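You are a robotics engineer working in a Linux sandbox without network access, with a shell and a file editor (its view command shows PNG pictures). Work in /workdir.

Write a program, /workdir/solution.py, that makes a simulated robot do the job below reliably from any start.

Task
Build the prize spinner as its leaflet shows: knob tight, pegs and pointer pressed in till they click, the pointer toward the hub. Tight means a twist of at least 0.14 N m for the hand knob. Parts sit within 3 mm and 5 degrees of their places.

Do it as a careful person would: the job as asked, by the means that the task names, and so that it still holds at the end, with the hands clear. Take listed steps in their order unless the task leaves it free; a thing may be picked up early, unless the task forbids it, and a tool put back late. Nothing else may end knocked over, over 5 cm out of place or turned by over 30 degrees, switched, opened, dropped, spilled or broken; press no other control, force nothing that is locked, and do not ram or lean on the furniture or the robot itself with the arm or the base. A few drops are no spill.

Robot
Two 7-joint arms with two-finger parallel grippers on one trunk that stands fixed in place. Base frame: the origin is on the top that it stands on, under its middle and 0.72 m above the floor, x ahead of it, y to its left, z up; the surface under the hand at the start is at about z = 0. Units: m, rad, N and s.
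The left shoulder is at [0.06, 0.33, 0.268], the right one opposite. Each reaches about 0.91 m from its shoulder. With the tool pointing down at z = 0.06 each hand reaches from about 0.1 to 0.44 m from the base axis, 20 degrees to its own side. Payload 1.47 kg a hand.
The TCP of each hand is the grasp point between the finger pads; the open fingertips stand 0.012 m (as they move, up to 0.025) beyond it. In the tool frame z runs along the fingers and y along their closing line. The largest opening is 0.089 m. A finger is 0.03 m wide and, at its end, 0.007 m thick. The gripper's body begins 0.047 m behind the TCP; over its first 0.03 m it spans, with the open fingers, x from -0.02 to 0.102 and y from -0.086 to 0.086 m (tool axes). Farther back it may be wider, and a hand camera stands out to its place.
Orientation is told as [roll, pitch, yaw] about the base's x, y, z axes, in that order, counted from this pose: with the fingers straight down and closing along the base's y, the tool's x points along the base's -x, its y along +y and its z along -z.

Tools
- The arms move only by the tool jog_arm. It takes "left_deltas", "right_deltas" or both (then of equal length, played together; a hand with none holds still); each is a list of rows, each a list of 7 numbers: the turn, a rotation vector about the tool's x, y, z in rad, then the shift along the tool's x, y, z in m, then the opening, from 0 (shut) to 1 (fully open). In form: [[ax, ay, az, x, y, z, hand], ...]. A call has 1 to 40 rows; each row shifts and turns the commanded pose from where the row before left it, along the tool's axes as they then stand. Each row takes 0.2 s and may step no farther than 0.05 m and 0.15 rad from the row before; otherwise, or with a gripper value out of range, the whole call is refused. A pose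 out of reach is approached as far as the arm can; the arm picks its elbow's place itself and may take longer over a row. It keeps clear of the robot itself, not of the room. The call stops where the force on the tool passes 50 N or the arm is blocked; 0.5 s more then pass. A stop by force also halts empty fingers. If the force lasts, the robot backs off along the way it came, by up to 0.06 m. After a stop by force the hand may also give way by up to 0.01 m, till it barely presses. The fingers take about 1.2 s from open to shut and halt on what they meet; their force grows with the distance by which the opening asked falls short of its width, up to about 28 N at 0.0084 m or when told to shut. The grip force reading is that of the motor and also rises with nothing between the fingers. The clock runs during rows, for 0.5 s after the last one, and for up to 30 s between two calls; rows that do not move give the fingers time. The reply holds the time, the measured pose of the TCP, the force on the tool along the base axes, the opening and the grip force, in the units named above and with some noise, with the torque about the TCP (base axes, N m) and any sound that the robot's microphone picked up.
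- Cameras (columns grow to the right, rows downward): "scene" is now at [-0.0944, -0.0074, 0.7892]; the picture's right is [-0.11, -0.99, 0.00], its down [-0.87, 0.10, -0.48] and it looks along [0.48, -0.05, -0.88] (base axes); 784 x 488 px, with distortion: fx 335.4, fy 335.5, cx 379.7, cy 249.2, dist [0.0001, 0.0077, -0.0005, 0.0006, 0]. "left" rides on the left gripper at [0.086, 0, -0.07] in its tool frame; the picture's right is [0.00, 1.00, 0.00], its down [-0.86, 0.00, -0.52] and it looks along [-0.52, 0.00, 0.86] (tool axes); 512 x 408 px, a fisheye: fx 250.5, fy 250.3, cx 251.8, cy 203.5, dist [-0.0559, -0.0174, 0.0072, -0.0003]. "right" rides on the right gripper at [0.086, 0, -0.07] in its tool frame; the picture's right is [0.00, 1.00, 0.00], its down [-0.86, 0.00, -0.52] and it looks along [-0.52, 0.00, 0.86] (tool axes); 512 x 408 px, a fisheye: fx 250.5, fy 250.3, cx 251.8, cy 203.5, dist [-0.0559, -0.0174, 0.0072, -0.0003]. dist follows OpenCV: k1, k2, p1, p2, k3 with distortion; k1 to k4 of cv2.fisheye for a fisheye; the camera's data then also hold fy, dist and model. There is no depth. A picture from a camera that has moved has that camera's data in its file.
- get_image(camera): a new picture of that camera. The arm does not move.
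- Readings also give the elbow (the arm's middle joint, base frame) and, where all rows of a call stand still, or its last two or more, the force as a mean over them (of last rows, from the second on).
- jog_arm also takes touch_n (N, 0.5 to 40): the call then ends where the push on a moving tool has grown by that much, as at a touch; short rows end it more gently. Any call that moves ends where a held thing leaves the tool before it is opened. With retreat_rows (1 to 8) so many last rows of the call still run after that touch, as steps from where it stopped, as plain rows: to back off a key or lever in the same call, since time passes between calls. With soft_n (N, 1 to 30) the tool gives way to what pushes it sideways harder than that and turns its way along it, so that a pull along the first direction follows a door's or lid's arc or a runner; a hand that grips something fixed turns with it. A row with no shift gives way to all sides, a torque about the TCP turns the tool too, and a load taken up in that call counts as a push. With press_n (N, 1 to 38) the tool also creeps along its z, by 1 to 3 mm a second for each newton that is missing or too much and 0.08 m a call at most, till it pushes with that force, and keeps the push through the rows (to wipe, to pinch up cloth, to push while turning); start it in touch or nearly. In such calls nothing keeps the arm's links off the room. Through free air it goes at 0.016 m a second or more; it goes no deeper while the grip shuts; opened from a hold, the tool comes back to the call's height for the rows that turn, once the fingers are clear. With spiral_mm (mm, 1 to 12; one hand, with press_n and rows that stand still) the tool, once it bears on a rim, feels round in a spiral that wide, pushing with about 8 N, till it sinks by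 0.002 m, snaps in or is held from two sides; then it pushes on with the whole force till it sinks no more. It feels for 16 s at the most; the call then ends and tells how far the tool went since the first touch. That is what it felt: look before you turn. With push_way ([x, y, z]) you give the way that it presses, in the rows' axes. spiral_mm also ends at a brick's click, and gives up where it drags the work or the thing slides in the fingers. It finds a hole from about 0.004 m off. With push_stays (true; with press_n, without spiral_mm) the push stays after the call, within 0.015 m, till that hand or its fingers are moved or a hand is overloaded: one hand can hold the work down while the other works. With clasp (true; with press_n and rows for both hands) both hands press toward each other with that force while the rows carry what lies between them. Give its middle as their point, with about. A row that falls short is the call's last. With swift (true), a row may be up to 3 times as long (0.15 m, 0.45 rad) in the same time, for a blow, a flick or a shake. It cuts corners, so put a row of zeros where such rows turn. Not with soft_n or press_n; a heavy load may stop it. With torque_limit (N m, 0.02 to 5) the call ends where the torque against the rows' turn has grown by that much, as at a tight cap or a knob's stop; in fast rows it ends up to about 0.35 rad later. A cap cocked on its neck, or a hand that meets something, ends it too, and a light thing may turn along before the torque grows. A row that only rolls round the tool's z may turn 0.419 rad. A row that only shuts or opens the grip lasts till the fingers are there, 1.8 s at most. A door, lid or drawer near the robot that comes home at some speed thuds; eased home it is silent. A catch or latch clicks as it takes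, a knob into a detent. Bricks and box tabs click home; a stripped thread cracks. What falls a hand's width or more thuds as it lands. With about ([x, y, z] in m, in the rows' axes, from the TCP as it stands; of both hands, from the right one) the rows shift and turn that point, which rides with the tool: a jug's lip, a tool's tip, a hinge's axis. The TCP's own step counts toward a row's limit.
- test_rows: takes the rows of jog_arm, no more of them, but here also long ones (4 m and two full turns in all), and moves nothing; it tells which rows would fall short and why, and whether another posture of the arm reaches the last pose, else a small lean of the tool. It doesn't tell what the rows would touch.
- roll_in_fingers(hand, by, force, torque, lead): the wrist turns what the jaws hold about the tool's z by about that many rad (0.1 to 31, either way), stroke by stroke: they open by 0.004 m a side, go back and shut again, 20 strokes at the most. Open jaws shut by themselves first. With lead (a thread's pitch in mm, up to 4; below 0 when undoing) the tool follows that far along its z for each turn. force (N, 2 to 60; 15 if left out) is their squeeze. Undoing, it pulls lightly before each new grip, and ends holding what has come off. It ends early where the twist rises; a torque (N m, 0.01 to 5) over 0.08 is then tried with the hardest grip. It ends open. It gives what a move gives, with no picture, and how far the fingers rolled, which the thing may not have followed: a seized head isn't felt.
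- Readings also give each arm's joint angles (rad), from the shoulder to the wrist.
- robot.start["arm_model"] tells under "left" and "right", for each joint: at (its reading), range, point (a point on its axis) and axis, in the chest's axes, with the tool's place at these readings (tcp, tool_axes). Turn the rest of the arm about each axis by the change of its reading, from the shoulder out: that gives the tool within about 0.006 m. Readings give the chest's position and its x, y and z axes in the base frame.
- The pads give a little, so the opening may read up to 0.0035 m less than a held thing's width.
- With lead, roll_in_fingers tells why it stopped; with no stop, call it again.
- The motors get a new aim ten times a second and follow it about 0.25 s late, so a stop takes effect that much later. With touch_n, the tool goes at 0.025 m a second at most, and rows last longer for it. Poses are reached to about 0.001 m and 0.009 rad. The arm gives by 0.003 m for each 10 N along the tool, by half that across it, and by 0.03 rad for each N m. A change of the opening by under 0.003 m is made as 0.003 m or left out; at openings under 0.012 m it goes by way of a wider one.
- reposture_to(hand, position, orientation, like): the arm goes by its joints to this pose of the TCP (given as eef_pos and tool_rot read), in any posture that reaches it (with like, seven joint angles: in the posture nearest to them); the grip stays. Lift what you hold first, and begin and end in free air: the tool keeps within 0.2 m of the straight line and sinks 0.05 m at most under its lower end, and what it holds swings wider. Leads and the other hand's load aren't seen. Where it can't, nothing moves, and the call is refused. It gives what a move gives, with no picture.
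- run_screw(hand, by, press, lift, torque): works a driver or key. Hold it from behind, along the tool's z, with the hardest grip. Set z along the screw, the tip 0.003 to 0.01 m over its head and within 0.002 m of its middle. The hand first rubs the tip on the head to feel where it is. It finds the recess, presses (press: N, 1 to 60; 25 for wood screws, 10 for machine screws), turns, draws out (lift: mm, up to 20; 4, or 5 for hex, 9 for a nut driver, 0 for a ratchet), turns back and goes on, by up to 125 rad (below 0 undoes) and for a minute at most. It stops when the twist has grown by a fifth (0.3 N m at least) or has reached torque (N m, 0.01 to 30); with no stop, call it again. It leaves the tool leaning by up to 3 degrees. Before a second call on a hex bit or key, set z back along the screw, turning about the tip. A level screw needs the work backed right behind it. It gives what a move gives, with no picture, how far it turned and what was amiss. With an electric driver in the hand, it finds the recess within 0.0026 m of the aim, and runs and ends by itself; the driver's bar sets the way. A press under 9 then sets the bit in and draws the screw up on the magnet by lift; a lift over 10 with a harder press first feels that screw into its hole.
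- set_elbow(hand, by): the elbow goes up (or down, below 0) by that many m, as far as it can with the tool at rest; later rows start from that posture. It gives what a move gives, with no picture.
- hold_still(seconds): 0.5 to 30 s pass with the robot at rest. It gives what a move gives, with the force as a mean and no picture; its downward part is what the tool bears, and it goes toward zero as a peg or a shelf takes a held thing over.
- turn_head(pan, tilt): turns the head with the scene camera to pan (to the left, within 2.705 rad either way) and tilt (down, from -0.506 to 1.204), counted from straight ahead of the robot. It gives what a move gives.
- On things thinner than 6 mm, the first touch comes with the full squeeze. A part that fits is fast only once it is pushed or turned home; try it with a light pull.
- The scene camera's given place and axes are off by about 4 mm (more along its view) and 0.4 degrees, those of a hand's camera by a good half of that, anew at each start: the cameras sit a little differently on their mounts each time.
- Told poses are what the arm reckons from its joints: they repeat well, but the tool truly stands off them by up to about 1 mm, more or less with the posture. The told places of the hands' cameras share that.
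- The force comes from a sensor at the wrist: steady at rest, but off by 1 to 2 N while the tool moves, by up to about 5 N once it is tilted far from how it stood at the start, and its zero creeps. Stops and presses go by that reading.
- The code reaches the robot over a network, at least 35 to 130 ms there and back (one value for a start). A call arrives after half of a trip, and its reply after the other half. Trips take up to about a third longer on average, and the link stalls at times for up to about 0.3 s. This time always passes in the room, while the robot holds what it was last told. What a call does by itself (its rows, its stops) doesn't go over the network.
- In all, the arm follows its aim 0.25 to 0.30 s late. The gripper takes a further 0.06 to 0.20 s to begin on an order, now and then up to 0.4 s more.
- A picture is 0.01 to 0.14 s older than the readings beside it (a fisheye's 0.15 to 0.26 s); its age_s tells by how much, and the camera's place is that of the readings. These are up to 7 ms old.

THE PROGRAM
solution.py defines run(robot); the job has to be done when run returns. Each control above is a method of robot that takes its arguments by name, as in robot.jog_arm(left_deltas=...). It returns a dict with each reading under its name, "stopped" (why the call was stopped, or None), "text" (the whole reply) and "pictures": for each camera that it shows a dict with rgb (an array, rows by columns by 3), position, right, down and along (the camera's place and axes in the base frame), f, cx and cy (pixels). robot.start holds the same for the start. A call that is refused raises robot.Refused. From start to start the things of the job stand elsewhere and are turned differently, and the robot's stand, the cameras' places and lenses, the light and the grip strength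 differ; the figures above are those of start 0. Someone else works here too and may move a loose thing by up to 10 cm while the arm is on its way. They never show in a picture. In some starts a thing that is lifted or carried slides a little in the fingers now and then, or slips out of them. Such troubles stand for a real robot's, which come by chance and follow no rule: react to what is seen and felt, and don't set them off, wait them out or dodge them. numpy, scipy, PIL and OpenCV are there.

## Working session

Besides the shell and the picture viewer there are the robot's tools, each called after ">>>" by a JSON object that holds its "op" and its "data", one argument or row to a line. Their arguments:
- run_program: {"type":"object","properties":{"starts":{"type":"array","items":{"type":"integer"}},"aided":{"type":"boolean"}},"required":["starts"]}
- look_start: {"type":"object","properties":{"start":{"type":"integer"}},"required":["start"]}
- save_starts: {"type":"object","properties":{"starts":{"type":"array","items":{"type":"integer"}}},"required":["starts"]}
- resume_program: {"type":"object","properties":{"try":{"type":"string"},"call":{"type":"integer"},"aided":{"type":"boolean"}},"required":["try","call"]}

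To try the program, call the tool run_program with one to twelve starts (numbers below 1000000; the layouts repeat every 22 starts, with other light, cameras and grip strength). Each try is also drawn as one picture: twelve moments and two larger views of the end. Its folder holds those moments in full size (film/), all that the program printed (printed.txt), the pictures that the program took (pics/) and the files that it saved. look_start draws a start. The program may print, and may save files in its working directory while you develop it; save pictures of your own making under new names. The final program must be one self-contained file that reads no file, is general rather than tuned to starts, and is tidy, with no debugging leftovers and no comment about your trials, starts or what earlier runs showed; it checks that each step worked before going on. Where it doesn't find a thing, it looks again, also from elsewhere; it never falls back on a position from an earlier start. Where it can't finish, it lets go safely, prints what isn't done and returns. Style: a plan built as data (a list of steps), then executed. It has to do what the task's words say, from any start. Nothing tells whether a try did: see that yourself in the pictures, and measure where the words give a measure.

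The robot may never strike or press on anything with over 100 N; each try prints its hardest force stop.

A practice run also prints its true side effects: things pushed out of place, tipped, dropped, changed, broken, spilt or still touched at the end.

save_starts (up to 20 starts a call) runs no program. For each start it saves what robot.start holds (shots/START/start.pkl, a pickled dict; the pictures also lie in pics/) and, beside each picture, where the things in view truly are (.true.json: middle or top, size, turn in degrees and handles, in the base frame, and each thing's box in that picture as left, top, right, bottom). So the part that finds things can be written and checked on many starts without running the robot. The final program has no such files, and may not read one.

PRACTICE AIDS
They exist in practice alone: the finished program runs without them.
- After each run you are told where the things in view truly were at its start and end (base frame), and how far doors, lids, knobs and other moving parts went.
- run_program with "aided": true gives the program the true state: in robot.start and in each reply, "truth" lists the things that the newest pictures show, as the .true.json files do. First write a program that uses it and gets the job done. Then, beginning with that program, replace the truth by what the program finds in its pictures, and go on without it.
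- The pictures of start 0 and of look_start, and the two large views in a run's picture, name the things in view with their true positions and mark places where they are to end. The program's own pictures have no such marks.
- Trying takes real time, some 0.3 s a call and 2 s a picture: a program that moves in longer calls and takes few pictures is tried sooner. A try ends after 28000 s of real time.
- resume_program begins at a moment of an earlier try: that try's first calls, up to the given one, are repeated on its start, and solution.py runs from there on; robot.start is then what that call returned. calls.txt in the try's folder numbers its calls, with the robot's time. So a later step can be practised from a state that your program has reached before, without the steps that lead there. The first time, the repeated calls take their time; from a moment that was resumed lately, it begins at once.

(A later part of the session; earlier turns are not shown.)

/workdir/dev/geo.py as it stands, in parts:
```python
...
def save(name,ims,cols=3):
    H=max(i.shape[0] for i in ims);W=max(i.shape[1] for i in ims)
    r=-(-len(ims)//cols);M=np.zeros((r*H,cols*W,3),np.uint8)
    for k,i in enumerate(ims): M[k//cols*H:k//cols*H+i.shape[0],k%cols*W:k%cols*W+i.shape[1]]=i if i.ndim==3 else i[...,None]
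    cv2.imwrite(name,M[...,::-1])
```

```bash
cd /workdir && cat src/c_kit.py
```

```text
# ------------------------------------------------------------------- the kit

# Heights that things stand at.  RACK is the bottom of the rack's holes.
TABLE, BOARD, RACK, RAILS, RACK_TOP, DECK = 0.0, 0.012, 0.014, 0.020, 0.022, 0.036
FLOORS = (BOARD, RACK_TOP, TABLE)

SLIDE = [5 * MM, 5 * MM, 0, 0, 0, 0]
SLIDE_AND_TURN = [5 * MM, 5 * MM, 0, 0, 0, 0.1]
ON_BOARD = [5 * MM, 5 * MM, 1 * MM, 0.003, 0.003, 0.1]
FREE = [10 * MM] * 3 + [0.05] * 3
ANYHOW = [8 * MM] * 3 + [0.15] * 3
SNUG = [0.7 * MM] * 3 + [0.05] * 3


@dataclass(eq=False)
class Part:
    """A piece of the kit.  Its origin lies on its axis, at its lower end."""
    name: str
    shape: Shape
    face: Prism             # the solid whose top face is searched for
    swatches: tuple         # (points, colour range) pairs that tell it from other things
    rests: tuple            # heights at which it may stand, the usual one first
    clarity: float          # the least support for a sighting
    height: float
    width: float = 0.0      # between the pads
    grip_height: float = 0.0    # of the fingertips over its lower end
    bored: bool = False
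    turns: tuple = (0.0,)   # the turns that are searched
    cell: float = 1 * MM        # the step of the search
    tilts: tuple = ()       # those that are searched, if it has toppled

    @property
    def eye(self):
        """The middle of the face that is searched for."""
        return UP * self.face.top[0, 2]

    @property
    def middle(self):
        return UP * self.height / 2

    @property
    def small(self):
        return self.cell <= MM

    @property
    def round(self):
        return len(self.turns) == 1 and self.small

    @property
    def fallen(self):
        return bool(self.tilts)

    @property
    def flat(self):
        return self.height < self.width / 2

    def resting(self, point, axes):
        """Its pose with these axes on the floor at point, which the place for the fingers lies over."""
        return Pose(point - level(axes[:, 2]) * self.grip_height - UP * (self.shape.rims @ axes[2]).min(), axes)

    def attitudes(self, ways, tilts):
        """Its axes when it is tilted these ways by these angles, and rolled about itself."""
        return [turn(UP * way) @ turn(Y * tilt) @ turn(UP * roll)
                for tilt in tilts for way in (ways if 0 < tilt < 3 else ways[:1]) for roll in self.turns[::4]]


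def swatch(corners, z, brightness, red, blue):
    """A colour relative to the board: ranges of brightness, log red/green and log blue/green."""
    return trace(corners, z, 100)[:, :3], np.array([brightness, red, blue])


def ring(name, radius, height, grip_height, rests, *colour):
    body = Prism(circle(radius), 0, height)
    shape = Shape([body], [trace(circle(4.1, 12), height)])
    face = swatch(circle(0.7 * radius, 12), height, *colour)
    return Part(name, shape, body, (face,), rests=rests, clarity=0.65,
                height=height * MM, width=2 * radius * MM, grip_height=grip_height * MM, bored=True)


SECTOR = math.pi / 4
HOLES = np.array([0.080 * heading((k + 0.5) * SECTOR) + 0.009 * UP for k in range(8)])
SOCKET = np.array([0.113, 0.0, 0.0])


def make_wheel():
    disc, hub = Prism(circle(95, 72), 0, 9, 8), Prism(circle(17.8), 9, 26.6)
    marks = [trace(circle(4.25, 12), 26.6)]
    for hole in HOLES[:, :2] / MM:
        marks.append(trace(circle(3.5, 10, hole), 9))
        marks += [trace(np.outer(span, unit(hole)), 9, 4, False) for span in ((42, 74), (86, 92))]
    teal, red = ((0.4, 1.2), (-1.5, -0.45), (0.1, 0.7)), ((0.35, 1.2), (0.35, 1.3), (-0.1, 0.6))
    spots = np.array([heading(a)[:2] * r for a in (-0.25, 0.25, math.pi - 0.25, math.pi + 0.25) for r in (62, 88)])
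    swatches = tuple((np.c_[points, np.full(len(points), 9)] * MM, np.array(colour))
                     for points, colour in ((spots, teal), (spots[:, ::-1], red)))
    return Part("wheel", Shape([hub], marks, [disc]), disc, swatches, rests=(BOARD,), clarity=0.65,
                height=0.0266, width=0.035, grip_height=0.012, cell=2.5 * MM)


def make_plinth():
    slab = Prism(rectangle(-90, 140, -90, 90), -22, 0, 8)
    shape = Shape([slab, Prism(circle(3.85, 12), 0, 54.8)], [trace(rectangle(107.7, 118.3, -5.3, 5.3), 0, 1.5)])
    wood = swatch(circle(70, 12, (25, 0)), 0, (0.25, 0.8), (-0.15, 0.3), (0.05, 0.45))
    return Part("plinth", shape, slab, (wood,), rests=(DECK,), clarity=0.62,
                height=0.062, turns=np.radians(np.arange(-88, 90, 2)), cell=2.5 * MM)


def make_pointer():
    corners = np.array([[-24.6, 0], [-4.2, -10.9], [11.8, -7.9], [11.8, 7.9], [-4.2, 10.9]])
    head = Prism(corners, 52.5, 64, 2)
    post, tenon = Prism(rectangle(-7.8, 7.8, -7.8, 7.8), 12.5, 52.5), Prism(rectangle(-5, 5, -5, 5), 0, 12.5, 2)
    red = swatch(0.5 * corners, 64, (0.25, 1.1), (0.45, 1.8), (0, 0.6))
    return Part("pointer", Shape([head, post, tenon]), head, (red,), rests=(RACK, *FLOORS), clarity=0.6,
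                height=0.064, width=0.022, grip_height=0.0465, turns=np.radians(np.arange(-180, 180, 10)))


def make_peg():
    body = Prism(circle(5.8), 8, 27.4, 1.5, domed=True)
    wood = swatch(circle(2.5, 6), 28.5, (0.12, 0.95), (-0.2, 0.5), (-0.3, 0.45))
    return Part("peg", Shape([body, Prism(circle(3.1, 16), 0, 8, 1.5)]), body, (wood,), rests=(RACK, *FLOORS),
                clarity=0.88, height=0.0274, width=0.0116, grip_height=0.013, cell=0.7 * MM)


def make_knob():
    body = Prism(circle(15.2), 10.6, 20.5)
    grey = [swatch(circle(r, 12), 20.5, (0.1, 0.75), (-0.35, 0.05), (0.15, 0.55)) for r in (2, 10)]
    return Part("knob", Shape([body], plain=[Prism(circle(8.5), 0, 10.6)]), body, tuple(grey), rests=FLOORS,
                clarity=0.6, height=0.0205, width=0.031, grip_height=0.009)


def toppled(part, shape, waist, core, colour, tilts):
    """The part as it looks when it has fallen over.

    It is gripped at the height waist along its axis; core are points within it that show its colour from any side.
    """
    return replace(part, name="toppled " + part.name, shape=shape, swatches=((core, np.array(colour)),),
                   rests=(BOARD,), clarity=0.5, grip_height=waist * MM, bored=False, tilts=tuple(np.radians(tilts)))


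def toppled_ring(part, *colour):
    height = part.height / MM
    shape = Shape(part.shape.solids, [trace(circle(4.1, 12), z) for z in (0, height)])
    core = np.concatenate([trace(circle(0.35 * part.width / MM, 8), share * height)[:, :3] for share in (0.15, 0.85)])
    return toppled(part, shape, height / 2, core, colour, (30, 60, 90))


PLINTH, WHEEL, POINTER, PEG, KNOB = make_plinth(), make_wheel(), make_pointer(), make_peg(), make_knob()
COLLAR = ring("collar", 14.9, 14, 5, FLOORS, (1.0, 2.4), (-0.35, 0), (0.15, 0.55))
BEARING = ring("bearing", 11.6, 9, 2, FLOORS, (0.55, 2.2), (-0.35, 0), (0.15, 0.55))
WASHER = ring("washer", 12.7, 4, -0.3, (RAILS, BOARD, TABLE), (0.25, 1.7), (-0.35, 0.35), (-1.5, 0.1))
TOPPLED = {
    COLLAR: toppled_ring(COLLAR, (0.6, 2.4), (-0.35, 0.05), (0.1, 0.55)),
    BEARING: toppled_ring(BEARING, (0.3, 2.2), (-0.35, 0.05), (0.1, 0.55)),
    WASHER: toppled_ring(WASHER, (0.1, 1.7), (-0.2, 0.45), (-2.5, -0.2)),
    KNOB: toppled(KNOB, Shape([Prism(circle(15.2), 10.6, 21), Prism(circle(8.5), 0, 10.6)], [trace(circle(3, 12), 0)]),
                  15, trace(circle(13, 12), 16)[:, :3], ((0.03, 0.75), (-0.35, 0.15), (0.05, 0.65)), (55, 90, 180)),
    PEG: toppled(PEG, Shape([Prism(circle(5.8, 16), 8, 29.8, 1.5), Prism(circle(3.1, 12), 0, 8, 1.5)]),
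                 19, np.outer(range(12, 28, 2), UP * MM), ((0.08, 0.55), (-0.1, 0.5), (-0.1, 0.45)), (90, 180)),
    POINTER: toppled(POINTER, POINTER.shape, 52.5, np.outer(range(5, 62, 6), UP * MM),
                     ((0.15, 1.2), (0.45, 2.2), (-0.1, 0.7)), (68, 88)),
}
WHEEL_OUTLINE = Shape(WHEEL.shape.solids)
RACK_HOLES = np.array([[x, -195 - 58 * row, 0] for x in (-121, -61) for row in range(4)]) * MM
RACK_SHAPE = Shape([Prism(circle(40), -20, 6.5)])
FURNITURE = Shape([Prism(rectangle(*sides), -40, top, 1000) for *sides, top in (     # about the middle of the board
    (-500, 500, -700, 700, -12),    # table
    (-160, 160, -400, 400, 0),      # board
    (-139, -39, -390, -176, 10),    # peg rack
    (10, 50, -230, -190, 14),       # pointer's stand
    (10, 40, -379, -357, 8))])      # washer's rails


# ------------------------------------------------------------------- finding

def colours(view, points):
    """Brightness, log red/green and log blue/green at the points, relative to the board."""
    rgb = (view.sample(view.project(points)[None])[0].clip(0) + 2) / view.board_colour
    return np.c_[rgb.mean(1), np.log(rgb[:, [0, 2]] / rgb[:, [1]])]


def within(seen, limits):
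    return ((seen >= limits[:, 0]) & (seen <= limits[:, 1])).all(1)


def has_colours(view, part, pose, blinds=()):
    for points, limits in part.swatches:
        points = pose.place(points)
        points = points[view.shows(points, blinds)]
        if len(points) < 2:
            return False
        seen = colours(view, points)
        if np.mean(within(seen, limits)) < (0.4 if part.fallen else 0.7):
            return False
    if part.bored:
        bore = colours(view, pose.place(trace(circle(1.5, 4), part.face.top[0, 2] / MM)[:, :3]))
        return bore[:, 0].min() < 0.55 * np.percentile(seen[:, 0], 20) or np.median(bore[:, 2]) > seen[:, 2].max() + 0.3
    return True


def plan_grid(middle, cell, half):
    offsets = np.arange(-half, half + 1) * cell
    return middle + np.dstack([*np.meshgrid(offsets, offsets), np.zeros([len(offsets)] * 2)])


def outline_places(view, outlines, cell, middle, reach, count):
    """Where, on middle's level and within reach of it, the picture's edges best follow one of the outlines.

    Gives pairs of an outline's number and a place.
    """
    margin = math.ceil(max(abs(outline[:, :2]).max() for outline in outlines) / cell) + 1
    grid = plan_grid(middle, cell, math.ceil(reach / cell) + margin)
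    plan = cv2.GaussianBlur(view.sample(view.project(grid)), (0, 0), 0.8)
    slope = cv2.Sobel(plan, cv2.CV_32F, 1, 0, scale=1 / 8) + 1j * cv2.Sobel(plan, cv2.CV_32F, 0, 1, scale=1 / 8)
    floor = (2 + 0.02 * plan.mean(2)) ** 2
    grain = view.frames(grid) * (slope ** 2).sum(2) / ((abs(slope) ** 2).sum(2) + floor)
    grain = np.dstack([grain.real, grain.imag]).astype(np.float32)
    scores = []
    for outline in outlines:
        across = -(outline[:, 3] + 1j * outline[:, 4]) ** 2
        stencil = np.zeros((2 * margin + 1, 2 * margin + 1, 2), np.float32)
        columns, rows = (np.round(outline[:, :2] / cell).astype(int) + margin).T
        np.add.at(stencil, (rows, columns), np.c_[across.real, across.imag] / len(outline))
        scores.append(cv2.matchTemplate(grain, stencil, cv2.TM_CCORR))
    best, which = np.max(scores, axis=0), np.argmax(scores, axis=0)
    rows, columns = np.nonzero((best == cv2.dilate(best, np.ones((7, 7)))) & (best > 0.15))
    return [(which[rows[i], columns[i]], grid[rows[i] + margin, columns[i] + margin])
            for i in np.argsort(-best[rows, columns])[:count]]


def standing_guesses(view, part, middle, reach):
    """Poses on the floor around middle at which the part's top face seems to show."""
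    turns = [Pose(-part.eye).spun(angle) for angle in part.turns]
    outlines = [pose.place_edges(part.face.top) for pose in turns]
    return [turns[number].shifted(place) for number, place in
            outline_places(view, outlines, part.cell, middle + part.eye, reach, 80 if part.small else 4)]


def cast_outline(shape, pose, eye):
    """The shape's edges as they show from eye against the level z = 0."""
    edges = pose.place_edges(shape.edges(pose.inverse().place(eye)))
    here, onward = (eye + (points - eye) * eye[2] / (eye[2] - points[:, 2:])
                    for points in (edges[:, :3], edges[:, :3] + 0.1 * MM * edges[:, 3:]))
    return np.c_[here, unit(onward - here)]


def toppled_guesses(view, part, middle, reach, possible):
    """Poses on the floor around middle at which the toppled part's outline seems to show, where its colour does."""
    spots = plan_grid(middle, 3 * MM, math.ceil(reach / (3 * MM))).reshape(-1, 3)
    spots = spots[view.shows(spots + UP * 8 * MM)]
    spots = spots[within(colours(view, spots + UP * 8 * MM), part.swatches[0][1])] if len(spots) else spots
    poses = [part.resting(np.zeros(3), axes) for axes in part.attitudes(np.radians(np.arange(0, 360, 15)), part.tilts)]
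    poses = [pose.shifted(-level(pose.place(part.middle))) for pose in poses]
    tiles = np.round((spots - middle) / 0.06)
    for tile in np.unique(tiles, axis=0):
        patch = spots[(tiles == tile).all(1)]
        if len(patch) >= 4 and any(map(possible, patch)):
            centre = (patch.min(0) + patch.max(0)) / 2
            outlines = [cast_outline(part.shape, pose, view.camera.at - centre) for pose in poses]
            span = np.ptp(patch, axis=0).max() / 2 + 0.015
            for number, place in outline_places(view, outlines, part.cell, centre, span, 8):
                if possible(place):
                    yield poses[number].shifted(place)


def is_racked(part, pose):
    """Whether the part stands in a hole of its rack."""
    return part.rests[0] == RACK and abs(pose.at[2] - RACK) < MM


def wheel_turn(view, pose, blinds):
    """The least turn of the wheel from pose that brings its teal and red sectors to where they show."""
    spots = np.concatenate([trace(circle(radius, 240), 9, 100)[:, :3] for radius in (48, 68, 88)])
    seen = colours(view, pose.place(spots))
    clear = view.shows(pose.place(spots), blinds) & (seen[:, 0] > 0.35)
    teal, red = (within(seen[clear], limits) for _, limits in WHEEL.swatches)
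    turns = np.radians(sorted(range(-90, 90), key=abs))
    sectors = np.round((np.arctan2(spots[clear, 1], spots[clear, 0]) - turns[:, None]) / SECTOR) % 4
    return turns[(((sectors == 0) != teal).sum(1) + ((sectors == 2) != red).sum(1)).argmin()]


def settle_wheel(view, guess, spread, blinds=()):
    """Fits the wheel in the turn, nearest to that of guess, at which its colours come right."""
    best = clearest(fit([view], WHEEL.shape, guess.nudged(np.r_[0, 0, 0, UP * angle]), spread, 5, blinds)
                    for angle in np.radians([0, -15, 15, -7, 7, 22]))
    for sectors in (0, 1, -1, 2):
        pose = best.pose.nudged(np.r_[0, 0, 0, UP * sectors * SECTOR])
        if has_colours(view, WHEEL, pose, blinds):
            return Sighting(pose, best.support, best.count)
    return Sighting(guess, 0.0, 0)


def leaning_guesses(view, middle, reach, possible):
    """Poses around middle at which the wheel's rim seems to show if it leans on something, where its red does."""
    attitudes = WHEEL.attitudes(np.radians(np.arange(0, 360, 20)), np.radians([8, 14, 21, 28, 35]))
    poses = [WHEEL.resting(np.zeros(3), axes) for axes in attitudes]
    face = np.concatenate([trace(circle(radius, 40), 35, 100)[:, :3] for radius in (40, 60, 80)])
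    for tile in filter(possible, plan_grid(middle, 0.04, int(reach / 0.04)).reshape(-1, 3)):
        if np.mean(view.frames(tile + face) & within(colours(view, tile + face), WHEEL.swatches[1][1])) > 0.12:
            outlines = [cast_outline(WHEEL_OUTLINE, pose, view.camera.at - tile) for pose in poses]
            for number, place in outline_places(view, outlines, WHEEL.cell, tile, 0.03, 1):
                yield poses[number].shifted(place)


def sight_wheel(view, middle, reach, blinds, possible):
    """Sightings of the wheel on the floor around middle: lying flat or, if that is unclear, leaning on something."""
    found = [settle_wheel(view, pose, ON_BOARD, blinds) for pose in standing_guesses(view, WHEEL, middle, reach)]
    if not any(sighting.support > 0.8 for sighting in found):
        rims = [fit([view], WHEEL_OUTLINE, pose, ANYHOW, 12, blinds)
                for pose in leaning_guesses(view, middle, reach, possible)]
        found += [settle_wheel(view, rim.pose, FREE, blinds) for rim in rims if rim.support > 0.6]
    return found


def stands_out(view, part, pose):
    """How clearly the part's colour differs from that of its surroundings, taken evenly over all its sides."""
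    eye = pose.inverse().place(view.camera.at)
    edges = part.shape.edges(eye)
    aside = 2.5 * MM * unit(np.cross(edges[:, 3:], edges[:, :3] - eye))
    around, aside = np.r_[edges[:, :3] + aside, edges[:, :3] - aside], np.r_[aside, -aside] @ pose.axes.T
    outside = ~part.shape.hides(around + 0.05 * unit(around - eye), eye, 1.5 * MM)
    around, aside = pose.place(around[outside]), aside[outside]
    seen, body = colours(view, around), np.median(colours(view, pose.place(part.swatches[0][0])), axis=0)
    contrast = abs(np.log(seen[:, 0] / body[0])) + 2 * abs(seen[:, 1:] - body[1:]).sum(1)
    contrast = np.minimum(1, contrast / max(0.25, 0.5 * np.median(contrast))) * (0.5 + 0.5 * view.shows(around))
    sides = np.round(np.arctan2(aside[:, 1], aside[:, 0]) / SECTOR) % 8
    return np.mean([contrast[sides == side].mean() for side in np.unique(sides)])


def grounded(views, part, pose, solids):
    """The nearest pose at which the part rests on one of the solids: in the line of sight of one view, else plumb."""
    way = unit(pose.place(part.middle) - views[0].camera.at) if len(views) == 1 else -UP
    steps = np.arange(-50, 51, 2) * MM
    points = pose.place(part.shape.rims) + steps[:, None, None] * way
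    sunk = np.any([shape.holds(place.inverse().place(points), -2 * MM).any(1) for shape, place in solids], axis=0)
    return pose.shifted(way * min(steps[:-1][sunk[1:] & ~sunk[:-1]] - MM, key=abs, default=0.0))


def settle_toppled(views, part, guess, solids):
    """Fits a toppled part that lies on or against the solids."""
    pose = fit(views, part.shape, guess, ANYHOW, 5, solids).pose
    sighting = fit(views, part.shape, grounded(views, part, pose, solids), SNUG, 2, solids)
    sighting.support *= np.mean([stands_out(view, part, sighting.pose) for view in views]) ** 2
    return sighting


def measure_toppled(views, part, poses, solids):
    """The pose of a toppled part that agrees with two views, given its pose in each; None if there is none."""
    middle = crossing(views, [pose.place(part.middle) for pose in poses])
    ways = [bearing(side * pose.axes[:, 2]) for pose in poses for side in (1, -1)]
    tilts = (0.0, *part.tilts) if part.height < part.width else part.tilts
    best = clearest(settle_toppled(views, part, Pose(middle - axes @ part.middle, axes), solids)
                    for axes in part.attitudes(ways, tilts))
    print("   measured", best.pose.place(part.middle) / MM, "tilt %.0f way %.0f sup %.2f" % (math.degrees(best.pose.tilt), math.degrees(bearing(best.pose.axes[:, 2])), best.support))  #dbg
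    if best.support < 0.6:
        return None
    if not part.round:
        return best.pose
    axes, = part.attitudes([bearing(best.pose.axes[:, 2])], [min(tilts, key=lambda tilt: abs(tilt - best.pose.tilt))])
    return Pose(best.pose.place(part.middle) - axes @ part.middle, axes)


def find(view, part, middle, reach, blinds, rests, possible=np.any):
    """The poses of all such parts that rest within reach of middle, the clearest first."""
    clarity = part.clarity - (0.05 if part.fallen else 0.15) * (reach < 0.03)
    spread = SLIDE if part.round else SLIDE_AND_TURN if part.small else ON_BOARD

    def merit(sighting):
        return sighting.support + 0.12 * (abs(sighting.pose.at[2] - part.rests[0]) < MM and not part.fallen)

    def apart(*sightings):
        point = part.middle if part.fallen else part.eye
        return view.between(*(sighting.pose.place(point) for sighting in sightings)) > 0.05

    found = []
    for floor in (level(middle) + UP * rest for rest in rests):
        if part.fallen:
            for guess in toppled_guesses(view, part, floor, reach, possible):
                pose = grounded([view], part, guess, blinds)
                if has_colours(view, part, pose, blinds):
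                    found.append(settle_toppled([view], part, pose, blinds))
        elif part is WHEEL:
            found += sight_wheel(view, floor, reach, blinds, possible)
        else:
            for pose in standing_guesses(view, part, floor, reach):
                if possible(pose.at) and has_colours(view, part, pose, blinds):
                    rack = [(RACK_SHAPE, pose)] if is_racked(part, pose) else []
                    found += [fit([view], part.shape, pose, spread, pixels, [*blinds, *rack]) for pixels in (3, 5)]
    distinct = []
    for sighting in sorted(found, key=merit, reverse=True):
        if (sighting.support > clarity and sighting.count >= 15 and has_colours(view, part, sighting.pose, blinds)
                and all(apart(sighting, other) for other in distinct)):
            distinct.append(sighting)
    if distinct: print("    found", part.name, [(*np.round(s.pose.at / MM, 1).tolist(), round(float(s.support), 2), *[round(math.degrees(s.pose.tilt))] * (part.fallen or part is WHEEL)) for s in distinct])  #dbg
    return [sighting.pose for sighting in distinct]
```

```bash
cd /workdir && cat src/d_hands.py; cat dev/build.sh
```

```text
# --------------------------------------------------------------------- hands

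FULL_WIDTH = 0.0888
FINGER_WIDTH = 0.03
FINGERTIP = 0.0247      # how far the fingertips stand beyond the TCP
CLEAR_HEIGHT = 0.135    # all that stands on the board is lower than this
LOOSE_HEIGHT = 0.09     # and all loose parts are lower than this
SIDEWAYS_GIVE = 0.3     # a loaded arm yields outward by this share of what it yields upward


@dataclass
class Load:
    part: Part
    hold: Pose          # the part in the tool's axes
    home: Pose          # where the part stood


class Hand:
    """One arm.  It keeps track of the pose that was commanded, as rows build on that."""

    def __init__(self, robot, side):
        self.robot, self.side = robot, side
        self.sign = 1 if side == "left" else -1
        self.shoulder = np.array([0.06, 0.33 * self.sign, 0.268])
        self.mount = np.zeros(6)
        self.camera_places = []     # the tool in the camera's axes, as told with each picture
        self.middles = []           # where the camera saw the middle between the fingers
        self.load = None
        self.lost_at = None         # where its load slipped out
        self.clicked = False
        self.read(robot.start)
        self.tare()
        self.opening = self.width
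        self.aim = self.tool

    def read(self, reply):
        side = self.side
        rotation = Rotation.from_euler("xyz", reply[side + "_tool_rot"]).as_matrix()
        self.tool = Pose(np.array(reply[side + "_eef_pos"]), rotation @ TOOL_DOWN)
        self.force = np.array(reply[side + "_ft_force"])
        self.torque = np.array(reply[side + "_wrist_torque"])
        self.width = reply[side + "_width"]
        self.squeeze = reply[side + "_grip_force"]
        self.joints = reply[side + "_joint angles"]
        self.stopped = reply["stopped"]
        self.clicked |= any(line.startswith("heard:") and ("snap" in line or "click" in line)
                            for line in reply["text"].splitlines())

    def tare(self):
        """From now on pressure, drag and clicked tell what is new."""
        self.idle, self.clicked = self.force, False

    @property
    def pressure(self):
        """How hard the hand pushes down."""
        return self.force[2] - self.idle[2]

    @property
    def drag(self):
        """How hard it is pushed sideways."""
        return np.linalg.norm(level(self.force - self.idle))

    @property
    def carried(self):
        """Where the held part is."""
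        return self.tool @ self.load.hold

    def holding_at(self, pose):
        """The tool's pose that puts the held part at pose."""
        return pose @ self.load.hold.inverse()

    def shown_load(self, view):
        """The held part, if any, as something in the view's way."""
        return [(self.load.part.shape, view.tool @ self.load.hold)] if self.load else []

    def outward(self, point):
        return bearing(point - self.shoulder)

    def twist(self, pose, near=math.pi):
        """How far the wrist is wound at this pose; it reaches from about 0.3 to 5.9."""
        return near + wrap(tool_yaw(pose) - self.outward(pose.at) - near)

    def path(self, goal, step):
        """Poses on a straight line to goal, turning the way that the wrist can go."""
        start = self.aim
        twist_from = self.twist(start, math.pi + self.sign * self.joints[6])
        small = np.linalg.norm(turn_vector(start.axes.T @ goal.axes)) < 0.2
        twist_to = self.twist(goal, twist_from if small else math.pi)
        lean_from, lean_to = (turn_vector(swing(-UP, pose.axes[:, 2])) for pose in (start, goal))
        count = max(1, math.ceil(np.linalg.norm(goal.at - start.at) / step))
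        while True:
            poses = []
            for share in np.linspace(0, 1, count + 1):
                at = start.at + share * (goal.at - start.at)
                yaw = self.outward(at) + twist_from + share * (twist_to - twist_from)
                poses.append(Pose(at, turn(lean_from + share * (lean_to - lean_from)) @ downward(yaw)))
            if all(np.linalg.norm(turn_vector(a.axes.T @ b.axes)) < 0.145 for a, b in zip(poses, poses[1:])):
                return poses[1:]
            count += 1

    def jog(self, poses, **options):
        """Runs through the poses, one a row."""
        rows, before = [], self.aim
        for pose in poses:
            step = before.inverse() @ pose
            rows.append([*map(float, np.r_[turn_vector(step.axes), step.at]), min(1.0, self.opening / FULL_WIDTH)])
            before = pose
        for first in range(0, len(rows), 40):
            self.read(self.robot.jog_arm(**{self.side + "_deltas": rows[first:first + 40]}, **options))
            if self.stopped:
                break
        self.aim = self.tool if self.stopped or "press_n" in options else poses[-1]
        if self.load and self.opening == 0 and self.width < self.load.part.width / 2:
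            part, self.load, self.lost_at = self.load.part, None, self.tool.at
            raise Trouble(f"the {part.name} slipped out of the fingers")

    def move(self, goal, step=0.04):
        """Goes to goal through free air and makes sure that it got there."""
        for _ in range(3):
            self.jog(self.path(goal, step))
            if self.stopped:
                raise Trouble(f"the {self.side} arm was stopped: {self.stopped}")
            error = self.tool.at - goal.at
            error_turn = turn_vector(self.tool.axes @ goal.axes.T)
            if np.linalg.norm(error) < 1.8 * MM and np.linalg.norm(error_turn) < 0.015:
                self.aim = Pose(goal.at + 0.25 * error, turn(0.25 * error_turn) @ goal.axes)
                return
            print("   resync", self.side, error / MM, error_turn, self.force)  #dbg
            if self.force @ unit(error) > 7:
                self.ease()
                raise Trouble(f"the {self.side} hand met something")
            self.aim = self.tool
        raise Trouble(f"the {self.side} hand cannot reach {np.round(goal.at, 3)}")

    def feel_to(self, goal, newtons):
        """Goes slowly toward goal; tells whether it got there without meeting that force."""
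        self.jog(self.path(goal, 0.004), touch_n=newtons)
        return not self.stopped

    def rise(self):
        """Goes straight up until the fingers and their load clear everything."""
        lowest = min(self.aim.at[2] - FINGERTIP, self.carried.at[2] if self.load else math.inf)
        if lowest < CLEAR_HEIGHT - 0.005:
            self.move(self.aim.shifted(UP * (CLEAR_HEIGHT - lowest)), 0.025)

    def is_over(self, goal):
        turned = np.linalg.norm(turn_vector(self.aim.axes.T @ goal.axes))
        return turned < 0.3 and np.linalg.norm(level(goal.at - self.aim.at)) < 0.012

    def travel(self, goal, opening=None):
        """Goes up, across and down to goal."""
        across = not self.is_over(goal)
        if across:
            self.rise()
        self.opening = self.opening if opening is None else opening
        height = CLEAR_HEIGHT + max(FINGERTIP, self.tool.at[2] - self.carried.at[2] if self.load else 0)
        if across and goal.at[2] < height - 0.005:
            self.move(Pose(level(goal.at) + UP * height, goal.axes))
        self.move(goal, 0.03)

    def alight(self, goal, opening):
        """Travels to goal, feeling its way down where loose parts may stand; tells whether it met nothing."""
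        height = max(goal.at[2], LOOSE_HEIGHT + FINGERTIP)
        if self.aim.at[2] > height or not self.is_over(goal):
            self.travel(Pose(level(goal.at) + UP * height, goal.axes), opening)
        self.opening = opening
        if not self.feel_to(goal, 6):
            self.ease(0.01)
            return False
        self.move(goal)
        return True

    def tap_in(self, mouth, depth):
        """Finds the close fit that the held part enters at mouth by light taps around it; tells whether it is in."""
        self.move(self.holding_at(mouth.shifted(UP * 2 * MM)), 0.01)
        self.tare()
        middle = self.aim.shifted(0.5 * level(mouth.at - self.carried.at))
        sink, taps, lift = 3 * MM, 0, []
        while taps < 60:
            spot = middle.shifted(sunflower(taps) - UP * sink)
            self.jog([spot.shifted(UP * height * MM) for height in lift] + [spot])
            print("     tap", taps, np.round((self.carried.at - mouth.at) / MM, 1), round(self.pressure, 1))  #dbg
            if mouth.at[2] - self.carried.at[2] >= depth:
                return True
            if self.pressure > 1.5:
                sink, taps, lift = sink - MM * (self.pressure > 5), taps + 1, [4, 4, 2]
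            else:
                sink, lift = sink + 1.2 * MM, []
        self.ease(5 * MM)
        return False

    def push(self, anchor, line, step):
        """Presses down step by step, keeping the tool's point anchor on the plumb line through line.

        Yields that point's height after each step.
        """
        stiff = 0.0
        while True:
            before = self.tool.place(anchor)
            astray = level(line - before)
            astray[abs(astray) < 0.5 * MM] = 0
            give = SIDEWAYS_GIVE * stiff * step * heading(self.outward(line))
            self.jog([self.aim.shifted(0.6 * astray - give - UP * step)])
            if self.stopped:
                raise Trouble(f"the {self.side} arm was stopped: {self.stopped}")
            height = self.tool.place(anchor)[2]
            stiff = np.clip(1 - (before[2] - height) / step, 0, 1) * (self.pressure > 1.5)
            print("     push z %.2f F %.1f side %s f %s" % (height / MM, self.pressure, np.round((self.tool.place(anchor) - line)[:2] / MM, 2), self.force[:2]))  #dbg
            yield height

    def wring(self):
        """Twists the held part to and fro about its upright axis, which eases a tight fit."""
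        axis = Pose(self.carried.at)
        arm = axis.inverse() @ self.aim
        self.jog([axis.spun(angle) @ arm for angle in (0.08, 0.14, 0.04, -0.08, -0.14, -0.04, 0)])
        print("     push z %.2f F %.1f side [0 0] f [0 0]" % (self.carried.at[2] / MM, self.pressure))  #dbg

    def tug(self, height):
        """Lifts the held part by up to height, but stops if it is held fast; tells whether it is."""
        self.ease()
        start = self.aim
        for share in np.linspace(0, 1, round(height / (1.4 * MM)) + 1)[1:]:
            self.jog([start.shifted(UP * height * share)])
            print("     tug %.1f %.1f" % ((self.tool.at[2] - start.at[2]) / MM, self.pressure))  #dbg
            if self.pressure < -2:
                self.jog(self.path(start, 3 * MM))
                return True
        return False

    def ease(self, up=0.0):
        """Takes the load off the arm by asking for the pose that it has."""
        self.jog([self.tool.shifted(UP * up * share) for share in ((0.2, 0.5, 1) if up else (0,))])

    def grip(self, opening):
        self.opening = opening
        self.jog([self.aim])

    def release(self, margin=0.012):
        part, self.load = self.load.part, None
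        self.grip(max(part.width, self.width) + margin)

    def roll(self, **options):
        self.read(self.robot.roll_in_fingers(hand=self.side, **options))
        self.aim, self.opening = self.tool, self.width

    def look(self):
        """A picture at rest.  The camera's pose is told more finely than the tool's, so the view goes by that."""
        time.sleep(0.45)
        picture = self.robot.get_image(camera=self.side)["pictures"][self.side]
        camera = told_pose(picture)
        self.camera_places.append(camera.inverse() @ self.tool)
        tool = Pose(np.mean([place.at for place in self.camera_places], axis=0),
                    Rotation.from_matrix([place.axes for place in self.camera_places]).mean().as_matrix())
        view = View(picture, camera @ tool, self.mount)
        middle = finger_middle(view, self.width) if self.load else None
        if middle is not None:
            self.middles.append(middle)
        view.blinds.append((finger_shape(self.width), view.tool))
        return view
# build.sh [final | - | statefile] [stop step] [extra file]
cd /workdir
if [ "$1" = final ]; then cat src/[a-f]*.py | grep -v '#dbg$' > solution.py; else cat src/[a-f]*.py dev/dbg.py > solution.py
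if [ -f "$1" ]; then echo "RESUME = $(cat $1)" >> solution.py; python3 -c "print('call',eval(open('$1').read())['call'])"; fi
if [ -n "$2" ]; then echo "STOP = $2" >> solution.py; fi
if [ -n "$3" ]; then cat $3 >> solution.py; fi
fi
python3 -c "import solution"; wc -l solution.py
```

```bash
cd /workdir && ls runs/093_start1091/pics | grep png | sed -n '1,400p' | tr '\n' ' ' | cut -c1-300; echo; awk '{print substr($0,1,110)}' runs/093_start1091/calls.txt | sed -n '1,5p'; ls dev; cat dev/dbg.py; cat src/b_seeing.py
```

```text
000_left.png 000_right.png 000_scene.png 002_left.png 005_left.png 007_left.png 010_left.png 012_left.png 015_left.png 017_left.png 020_left.png 026_left.png 032_left.png 038_left.png 053_left.png 056_left.png 058_left.png 064_left.png 071_left.png 076_left.png 092_left.png 094_left.png 1000_right.p

1 3.2 s jog_arm
2 3.7 s get_image
3 5.4 s jog_arm
4 5.9 s get_image
5 7.3 s jog_arm
again.sh
build.sh
core0.py
core1.py
dbg.py
e_aside.py
e_axle.py
e_drag.py
e_drop.py
e_fric.py
e_mess.py
e_ptr.py
e_real.py
e_skew.py
e_slide.py
e_slip.py
e_snap.py
e_top.py
e_up.py
e_wdrop.py
exp_head.py
fit0.py
geo.py
kin.py
leaf_cmp.png
lib0.py
lib1.py
lint.py
m1.py
m2.py
meas.py
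mont.py
off.py
pr.sh
shop.py
shots.py
slide.py
st0_8.txt
sub.py
sum.py
t1.py
t2.py
t3.py
t4.py
t5.py
t_leaf.py
t_lean.py
t_lean2.py
t_ph.py
t_ph2.py
t_seat.py
t_seat2.py
t_skew.py
topdata.py
tr.sh
up.py
v087.png
v1059.png
x1.py
x10.py
x11.py
x12.py
x13.py
x2.py
x3.py
x4.py
x5.py
x6.py
x7.py
x8.py
x9.py

# ---- development only
import pickle
np.set_printoptions(precision=4, suppress=True, linewidth=200)
class Spy:
    def __init__(s, robot):
        s.r = robot; s.start = robot.start; s.Refused = robot.Refused; s.last = robot.start; s.n = 0; s.calls = 0; s.truth = robot.start.get('truth', [])
    def __getattr__(s, name):
        def call(**kw):
            rep = getattr(s.r, name)(**kw); s.calls += 1
            if 'truth' in rep: s.truth = rep['truth']
            if name == 'get_image':
                cam = kw['camera']; p = rep['pictures'][cam]
                pickle.dump((p, {k: v for k, v in s.last.items() if k not in ('pictures', 'truth', 'arm_model')}, rep.get('truth')), open(f'look{s.n:03d}_{cam}.pkl', 'wb'))
                s.n += 1
                if 'truth' in rep:
                    tcp = np.array(s.last[cam + '_eef_pos'])
                    print('   T look', s.n - 1, np.round(tcp * 1000).tolist(), [(t['name'].split()[-1], *np.round(np.array(t['centre']) * 1000).astype(int).tolist(), t['tilt']) for t in rep['truth'] if np.linalg.norm(np.array(t['centre']) - tcp + [0, 0, .025]) < .04])
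                hs = [l for l in rep['text'].split('\n') if l.startswith('heard')]
                if hs: print('   ~ (image)', hs)
            elif name != 'test_rows':
                s.last = rep
                ex = [l for l in rep['text'].split('\n') if not l.startswith(('t:', 'left_', 'right_', 'chest', 'head pan', 'left joints', 'right joints'))]
                ex = [l for l in ex if 'changed by as much as was asked' not in l]
                if ex: print('   ~', s.calls, name, [e[:260] for e in ex])
            return rep
        return call
def dump_state(shop, number, robot):
    P = lambda p: None if p is None else (p.at.tolist(), p.axes.tolist())
    st = dict(number=number, call=robot.calls + BASE_CALL, board=P(shop.board), loose_wheel=P(shop.loose_wheel), plinth=P(shop.plinth), wheel=P(shop.wheel), stack=[p.name for p in shop.stack], pegged=[int(h) for h in shop.pegged], offsets=[float(a) for a in shop.peg_offsets],
              sighted={k.name: [p.tolist() for p in v] for k, v in shop.sighted.items()},
              other={k: (v.tolist() if isinstance(v, np.ndarray) else v) for k, v in shop.__dict__.items() if isinstance(v, (float, int, np.ndarray))},
              hands={s: dict(mount=P(h.mount) if isinstance(h.mount, Pose) else h.mount.tolist(), aim=P(h.aim), opening=float(h.opening), places=[P(q) for q in h.camera_places], middles=[float(m) for m in h.middles]) for s, h in shop.hands.items()})
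    st['other'] = {k: float(v) if isinstance(v, np.floating) else v for k, v in st['other'].items()}
    open(f'state{number:02d}.txt', 'w').write(repr(st))
def load_state(shop):
    global BASE_CALL
    st = RESUME
    if not st: return 0
    BASE_CALL = st['call']
    P = lambda p: None if p is None else Pose(np.array(p[0]), np.array(p[1]))
    parts = {p.name: p for p in (COLLAR, BEARING, WHEEL, WASHER, KNOB)}
    shop.plinth, shop.wheel, shop.stack, shop.pegged = P(st['plinth']), P(st['wheel']), [parts[n] for n in st['stack']], set(st['pegged'])
    shop.board = P(st['board']) if 'board' in st else shop.plinth and Pose(level(shop.plinth.place(BOARD_MIDDLE)) + UP * BOARD).spun(shop.plinth.yaw)
    shop.loose_wheel = P(st['loose_wheel']) if 'loose_wheel' in st else Pose(np.array(st['sighted']['wheel'][0] if st['sighted'].get('wheel') else [0, 0, -1.]))
    shop.peg_offsets = st.get('offsets', [])
    shop.sighted = {q: [np.array(p if len(p) == 3 else p[0]) for p in st['sighted'].get(q.name, [])] for q in (WHEEL, PEG)}
    for k, v in st['other'].items(): setattr(shop, k, np.array(v) if isinstance(v, list) else v)
    for s, h in st['hands'].items():
        hand = shop.hands[s]; hand.mount = P(h['mount']) if len(h['mount']) == 2 else np.array(h['mount']); hand.opening = h['opening']
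        hand.camera_places = [P(q) for q in h.get('places', [])]
        hand.middles = h.get('middles', [])
        if h['aim']: hand.aim = P(h['aim'])
    return st['number']
BASE_CALL = 0
RESUME = None
STOP = 99
_run = run
def run(robot):
    try: _run(robot)
    except Exception:
        import traceback; print(traceback.format_exc())
    print("\n" * 3000)

# -------------------------------------------------------------------- seeing

def told_pose(picture):
    u, _, vt = np.linalg.svd(np.array([picture["right"], picture["down"], picture["along"]]).T)
    return Pose(np.array(picture["position"], float), u @ vt)


class View:
    """One picture of a hand's fisheye camera."""

    LAST_ROW = 335
    WIDEST_ANGLE = 0.98

    def __init__(self, picture, tool, mount):
        self.image = picture["rgb"].astype(np.float32)
        self.focal = np.array([picture["f"], picture["fy"]])
        self.centre = np.array([picture["cx"], picture["cy"]])
        self.distortion = np.r_[picture["dist"][:4][::-1], 1]
        self.told = told_pose(picture)
        self.camera = self.told.nudged(mount)
        self.tool = tool
        self.blinds = []        # shapes and poses of what is in the way

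    @cached_property
    def board_colour(self):
        """The colour of the tan board, which is picked out against the hand's white body."""
        white = np.median(self.image[-28:-8, 200:310].reshape(-1, 3), axis=0) + 1
        pixels = self.image[:self.LAST_ROW:4, ::4].reshape(-1, 3) + 1
        red, green, blue = np.log(pixels / white).T
        tan = pixels[(abs(red - green - 0.13) < 0.13) & (abs(blue - green + 0.33) < 0.17) & (green > -0.7)]
        if len(tan) < 50:
            return white * [1.42, 1.25, 0.93]
        return np.median(tan[tan[:, 1] >= np.percentile(tan[:, 1], 40)], axis=0)

    def project(self, points, camera=None):
        camera = camera or self.camera
        local = (points - camera.at) @ camera.axes
        across = np.hypot(local[..., 0], local[..., 1]) + 1e-12
        angle = np.arctan2(across, local[..., 2])
        spread = angle * np.polyval(self.distortion, np.minimum(angle, 1.3) ** 2) / across
        return local[..., :2] * spread[..., None] * self.focal + self.centre

    def between(self, a, b):
        """The angle that lies between two points."""
        return np.linalg.norm(unit(a - self.camera.at) - unit(b - self.camera.at))

    def frames(self, points):
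        pixels = self.project(points)
        ahead = unit(points - self.camera.at) @ self.camera.axes[:, 2]
        return ((ahead > math.cos(self.WIDEST_ANGLE)) & (pixels > 5).all(-1)
                & (pixels < [self.image.shape[1] - 6, self.LAST_ROW]).all(-1))

    def shows(self, points, blinds=()):
        shown = self.frames(points)
        for shape, pose in [*self.blinds, *blinds]:
            back = pose.inverse()
            shown &= ~shape.hides(back.place(points), back.place(self.camera.at), 0.8 * MM)
        return shown

    def sample(self, pixels):
        pixels = pixels.astype(np.float32)
        return cv2.remap(self.image, pixels[..., 0], pixels[..., 1], cv2.INTER_CUBIC)

    def match(self, shape, pose, reach, blinds=()):
        """Pairs the shape's visible edges with picture edges up to reach pixels away."""
        edges = shape.edges(pose.inverse().place(self.camera.at))
        edges = edges[self.shows(pose.place(edges[:, :3]), blinds)]
        if not len(edges):
            return Matches(self, np.zeros((0, 3)), *np.zeros((2, 0, 2)), np.zeros(0))
        pixels = self.project(pose.place(edges[:, :3]))
        along = unit(self.project(pose.place(edges[:, :3] + 0.1 * MM * edges[:, 3:])) - pixels)
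        across = along[:, ::-1] * [1, -1]
        steps = np.arange(-reach - 2, reach + 2.01, 0.25)
        line = pixels[:, None] + steps[:, None] * across[:, None]
        profile = sum(self.sample(line + side * along[:, None]) for side in (-0.8, 0, 0.8)) / 3
        slope = 4 * np.linalg.norm(gaussian_filter1d(profile, 2.5, axis=1, order=1), axis=2)
        before, peak, after = slope[:, :-2], slope[:, 1:-1], slope[:, 2:]
        steps = steps[1:-1]
        is_peak = (peak >= before) & (peak > after) & (abs(steps) <= reach)
        merit = is_peak * peak * np.exp(-0.5 * (steps / (0.7 * reach)) ** 2)
        best = np.arange(len(edges)), merit.argmax(1)
        bend = np.minimum(before[best] - 2 * peak[best] + after[best], -1e-6)
        offset = steps[best[1]] + 0.25 * np.clip(0.5 * (before[best] - after[best]) / bend, -1, 1)
        contrast = is_peak[best] * peak[best] / (4 + 0.06 * profile.mean((1, 2)))
        return Matches(self, edges[:, :3], pixels + offset[:, None] * across, across, np.clip(contrast, 0, 1) ** 2)


@dataclass
class Matches:
    view: View
    points: np.ndarray
    pixels: np.ndarray
    across: np.ndarray
    weights: np.ndarray

    def misses(self, pose, camera=None):
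        return ((self.view.project(pose.place(self.points), camera) - self.pixels) * self.across).sum(1)


@dataclass
class Sighting:
    pose: Pose
    support: float      # share of the visible edges that the picture confirms
    count: int          # number of visible edge points


def clearest(sightings):
    return max(sightings, key=lambda sighting: sighting.support)


def solve(misses, weights, change, spread, scale):
    """Improves change by robust least squares; its parts are expected to lie within spread."""
    spread = np.asarray(spread, float)
    free = np.flatnonzero(spread)
    change = change.copy()
    for _ in range(3):
        now = misses(change)
        slopes = np.array([misses(change + 1e-6 * np.eye(len(spread))[i]) - now for i in free]).T / 1e-6
        trust = weights / (scale ** 2 + now ** 2)
        normal = slopes.T @ (slopes * trust[:, None]) + np.diag(spread[free] ** -2)
        change[free] -= np.linalg.solve(normal, slopes.T @ (trust * now) + change[free] / spread[free] ** 2)
    return change


def fit(views, shape, guess, spread, reach=5, blinds=()):
    """Moves the shape from guess until its edges lie on those in the views."""
    def misses(change):
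        return np.concatenate([matches.misses(guess.nudged(change)) for matches in found])

    change = np.zeros(6)
    for limit in [r for r in (12, 8, 5, 3, 2) if r <= reach] + [1.5, 1.5]:
        found = [view.match(shape, guess.nudged(change), limit, blinds) for view in views]
        weights = np.concatenate([matches.weights for matches in found])
        if len(weights) < 6:
            return Sighting(guess, 0.0, len(weights))
        change = solve(misses, weights, change, spread, limit / 4)
    support = np.mean((abs(misses(change)) < 0.9) * np.sqrt(weights))
    return Sighting(guess.nudged(change), float(support), len(weights))


def crossing(views, points):
    """Where the lines from the views' cameras through the points come closest together."""
    rays = [unit(point - view.camera.at) for view, point in zip(views, points)]
    across = [1.002 * np.eye(3) - np.outer(ray, ray) for ray in rays]
    return np.linalg.solve(sum(across), sum(matrix @ point for matrix, point in zip(across, points)))


def finger_middle(view, width):
    """Where along the tool's y the middle between the fingertips shows, or None if they are unclear."""
    places = []
    for side in (-1, 1):
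        edge = np.array([[0.015, side * (width / 2 + 0.0073), z, *UP] for z in np.linspace(0.017, 0.023, 8)])
        sighting = fit([view], Shape([], [edge]), view.tool, [0, 2 * MM, 0, 0, 0, 0], 3)
        if sighting.support < 0.8:
            return None
        places.append((view.tool.inverse() @ sighting.pose).at[1])
    return np.mean(places) if abs(places[0] - places[1]) < 2.5 * MM else None


def fit_mount(views, shape, guess):
    """Finds how the camera really sits on its mount, from views of one thing that lies still."""
    def misses(change):
        return np.concatenate([m.misses(guess.nudged(change[:6]), m.view.told.nudged(change[6:])) for m in found])

    found = [view.match(shape, fit([view], shape, guess, FREE, 8).pose, 1.5) for view in views]
    weights = np.concatenate([matches.weights for matches in found])
    change = np.zeros(12)
    for scale in (3, 1, 0.5, 0.4):
        change = solve(misses, weights, change, FREE + [1 * MM] * 3 + [0.002] * 3, scale)
    return change[6:], guess.nudged(change[:6]), float(np.median(abs(misses(change))))
```

```bash
cd /workdir && grep -n -v "jog_arm" runs/093_start1091/calls.txt | awk '{print substr($0,1,60)}' | sed -n '130,340p' | tr '\n' ';' | cut -c1-9000
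```

```text
750:750 1273.5 s get_image;756:756 1281.0 s get_image;758:758 1285.0 s get_image;760:760 1291.0 s get_image;765:765 1301.7 s get_image;771:771 1309.5 s get_image;776:776 1317.3 s get_image;778:778 1320.0 s get_image;780:780 1352.5 s get_image;785:785 1359.0 s get_image;787:787 1364.2 s get_image;791:791 1370.4 s get_image;797:797 1382.3 s get_image;800:800 1397.1 s get_image;802:802 1407.8 s get_image;806:806 1414.2 s get_image;810:810 1428.5 s get_image;812:812 1443.7 s get_image;814:814 1450.2 s get_image;816:816 1477.2 s get_image;820:820 1483.7 s get_image;822:822 1490.1 s get_image;824:824 1522.2 s get_image;826:826 1530.3 s get_image;831:831 1541.8 s get_image;834:834 1554.2 s get_image;836:836 1560.6 s get_image;838:838 1593.2 s get_image;840:840 1599.2 s get_image;844:844 1605.9 s get_image;846:846 1612.1 s get_image;848:848 1621.6 s get_image;850:850 1627.5 s get_image;852:852 1659.9 s get_image;854:854 1668.9 s get_image;856:856 1701.8 s get_image;858:858 1709.8 s get_image;861:861 1715.9 s get_image;863:863 1718.5 s get_image;865:865 1751.1 s get_image;867:867 1760.8 s get_image;869:869 1771.9 s get_image;873:873 1782.9 s get_image;875:875 1796.2 s get_image;877:877 1823.6 s get_image;879:879 1832.3 s get_image;883:883 1839.2 s get_image;885:885 1845.6 s get_image;887:887 1853.9 s get_image;889:889 1886.1 s get_image;894:894 1898.1 s get_image;897:897 1910.9 s get_image;899:899 1918.7 s get_image;904:904 1931.3 s get_image;907:907 1945.8 s get_image;909:909 1978.3 s get_image;911:911 1984.3 s get_image;913:913 1989.7 s get_image;915:915 1996.3 s get_image;917:917 2001.9 s get_image;919:919 2034.2 s get_image;921:921 2040.5 s get_image;923:923 2073.4 s get_image;928:928 2080.4 s get_image;931:931 2089.2 s get_image;934:934 2096.3 s get_image;936:936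 2098.9 s get_image;938:938 2131.4 s get_image;943:943 2138.6 s get_image;946:946 2145.1 s get_image;948:948 2152.5 s get_image;951:951 2164.0 s get_image;953:953 2171.0 s get_image;955:955 2198.5 s get_image;957:957 2203.2 s get_image;959:959 2209.0 s get_image;961:961 2215.3 s get_image;963:963 2247.4 s get_image;968:968 2263.2 s get_image;971:971 2280.1 s get_image;973:973 2285.2 s get_image;978:978 2296.7 s get_image;981:981 2309.0 s get_image;983:983 2341.6 s get_image;985:985 2348.6 s get_image;987:987 2354.2 s get_image;989:989 2386.6 s get_image;991:991 2392.5 s get_image;995:995 2399.6 s get_image;999:999 2410.3 s get_image;1001:1001 2420.7 s get_image;1003:1003 2453.7 s get_image;1008:1008 2460.8 s get_image;1011:1011 2467.6 s get_image;1014:1014 2473.7 s get_image;1016:1016 2476.5 s get_image;1018:1018 2509.1 s get_image;1023:1023 2516.0 s get_image;1026:1026 2522.8 s get_image;1028:1028 2532.2 s get_image;1030:1030 2543.4 s get_image;1034:1034 2550.1 s get_image;1038:1038 2561.3 s get_image;1040:1040 2575.8 s get_image;1042:1042 2605.0 s get_image;1044:1044 2610.4 s get_image;1046:1046 2616.6 s get_image;1048:1048 2648.8 s get_image;1050:1050 2652.9 s get_image;1052:1052 2658.3 s get_image;1057:1057 2670.4 s get_image;1060:1060 2682.4 s get_image;1062:1062 2714.9 s get_image;1067:1067 2722.1 s get_image;1070:1070 2731.4 s get_image;1072:1072 2737.1 s get_image;1074:1074 2746.5 s get_image;1076:1076 2752.4 s get_image;1078:1078 2784.7 s get_image;1080:1080 2817.2 s get_image;1085:1085 2827.4 s get_image;1088:1088 2839.1 s get_image;1091:1091 2848.8 s get_image;1093:1093 2851.5 s get_image;1095:1095 2884.1 s get_image;1097:1097 2891.8 s get_image;1099:1099 2902.9 s get_image;1103:1103 2919.2 s get_image;1105:1105 2937.3 s get_image;1108:1108 2967.3 s get_image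;1110:1110 2974.7 s get_image;1112:1112 3006.8 s get_image;1117:1117 3014.4 s get_image;1120:1120 3023.8 s get_image;1125:1125 3040.4 s get_image;1128:1128 3058.1 s get_image;1133:1133 3069.4 s get_image;1136:1136 3082.2 s get_image;1138:1138 3114.7 s get_image;1140:1140 3121.0 s get_image;1142:1142 3127.9 s get_image;1144:1144 3133.7 s get_image;1146:1146 3166.0 s get_image;1148:1148 3198.9 s get_image;1153:1153 3206.3 s get_image;1157:1157 3216.7 s get_image;1159:1159 3219.6 s get_image;1161:1161 3252.1 s get_image;1163:1163 3259.5 s get_image;1165:1165 3270.3 s get_image;1167:1167 3281.6 s get_image;1169:1169 3307.8 s get_image;1174:1174 3319.8 s get_image;1177:1177 3333.3 s get_image;1181:1181 3339.6 s get_image;1183:1183 3346.0 s get_image;1185:1185 3378.1 s get_image;1190:1190 3385.4 s get_image;1193:1193 3392.1 s get_image;1198:1198 3407.9 s get_image;1201:1201 3424.1 s get_image;1203:1203 3430.2 s get_image;1205:1205 3461.2 s get_image;1210:1210 3468.4 s get_image;1213:1213 3477.3 s get_image;1215:1215 3485.7 s get_image;1217:1217 3491.2 s get_image;1219:1219 3523.4 s get_image;1221:1221 3529.8 s get_image;1223:1223 3562.7 s get_image;1225:1225 3568.3 s get_image;1228:1228 3573.3 s get_image;1230:1230 3575.9 s get_image;1232:1232 3608.4 s get_image;1234:1234 3616.7 s get_image;1238:1238 3627.7 s get_image;1242:1242 3641.2 s get_image;1244:1244 3654.6 s get_image;1246:1246 3665.2 s get_image;1250:1250 3671.6 s get_image;1254:1254 3685.7 s get_image;1256:1256 3702.8 s get_image;1258:1258 3729.6 s get_image;1260:1260 3734.6 s get_image;1264:1264 3741.4 s get_image;1266:1266 3747.9 s get_image;1268:1268 3780.1 s get_image;1273:1273 3792.0 s get_image;1276:1276 3806.2 s get_image;1281:1281 3822.5 s get_image;1284:1284 3840.3 s get_image;1286:1286 3847.1 s get_image;1288:1288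 3879.7 s get_image;1293:1293 3886.4 s get_image;1296:1296 3896.2 s get_image;1301:1301 3910.0 s get_image;1304:1304 3924.3 s get_image;1306:1306 3933.7 s get_image;1308:1308 3939.8 s get_image;1310:1310 3972.3 s get_image;1314:1314 3980.9 s get_image;1316:1316 3988.9 s get_image;1318:1318 4021.8 s get_image;1320:1320 4028.0 s get_image;1323:1323 4035.5 s get_image;
```

```bash
cd /workdir && python3 - <<'E'
from PIL import Image, ImageDraw
import glob,os
ns=[750,756,758,760,765,771,776,778,780,785,787,791,797,800,802,806]
W,H=400,319
im=Image.new('RGB',(W*4,H*4))
for i,n in enumerate(ns):
    f=glob.glob(f'runs/093_start1091/pics/{n:03d}_right.png')
    if not f: continue
    p=Image.open(f[0]).convert('RGB').resize((W,H)); ImageDraw.Draw(p).text((5,5),str(n),fill='yellow')
    im.paste(p,((i%4)*W,(i//4)*H))
im.save('dev/v1091a.png')
E
cat runs/093_start1091/pics/780_right.json
```

```text
cat: runs/093_start1091/pics/780_right.json: No such file or directory
```

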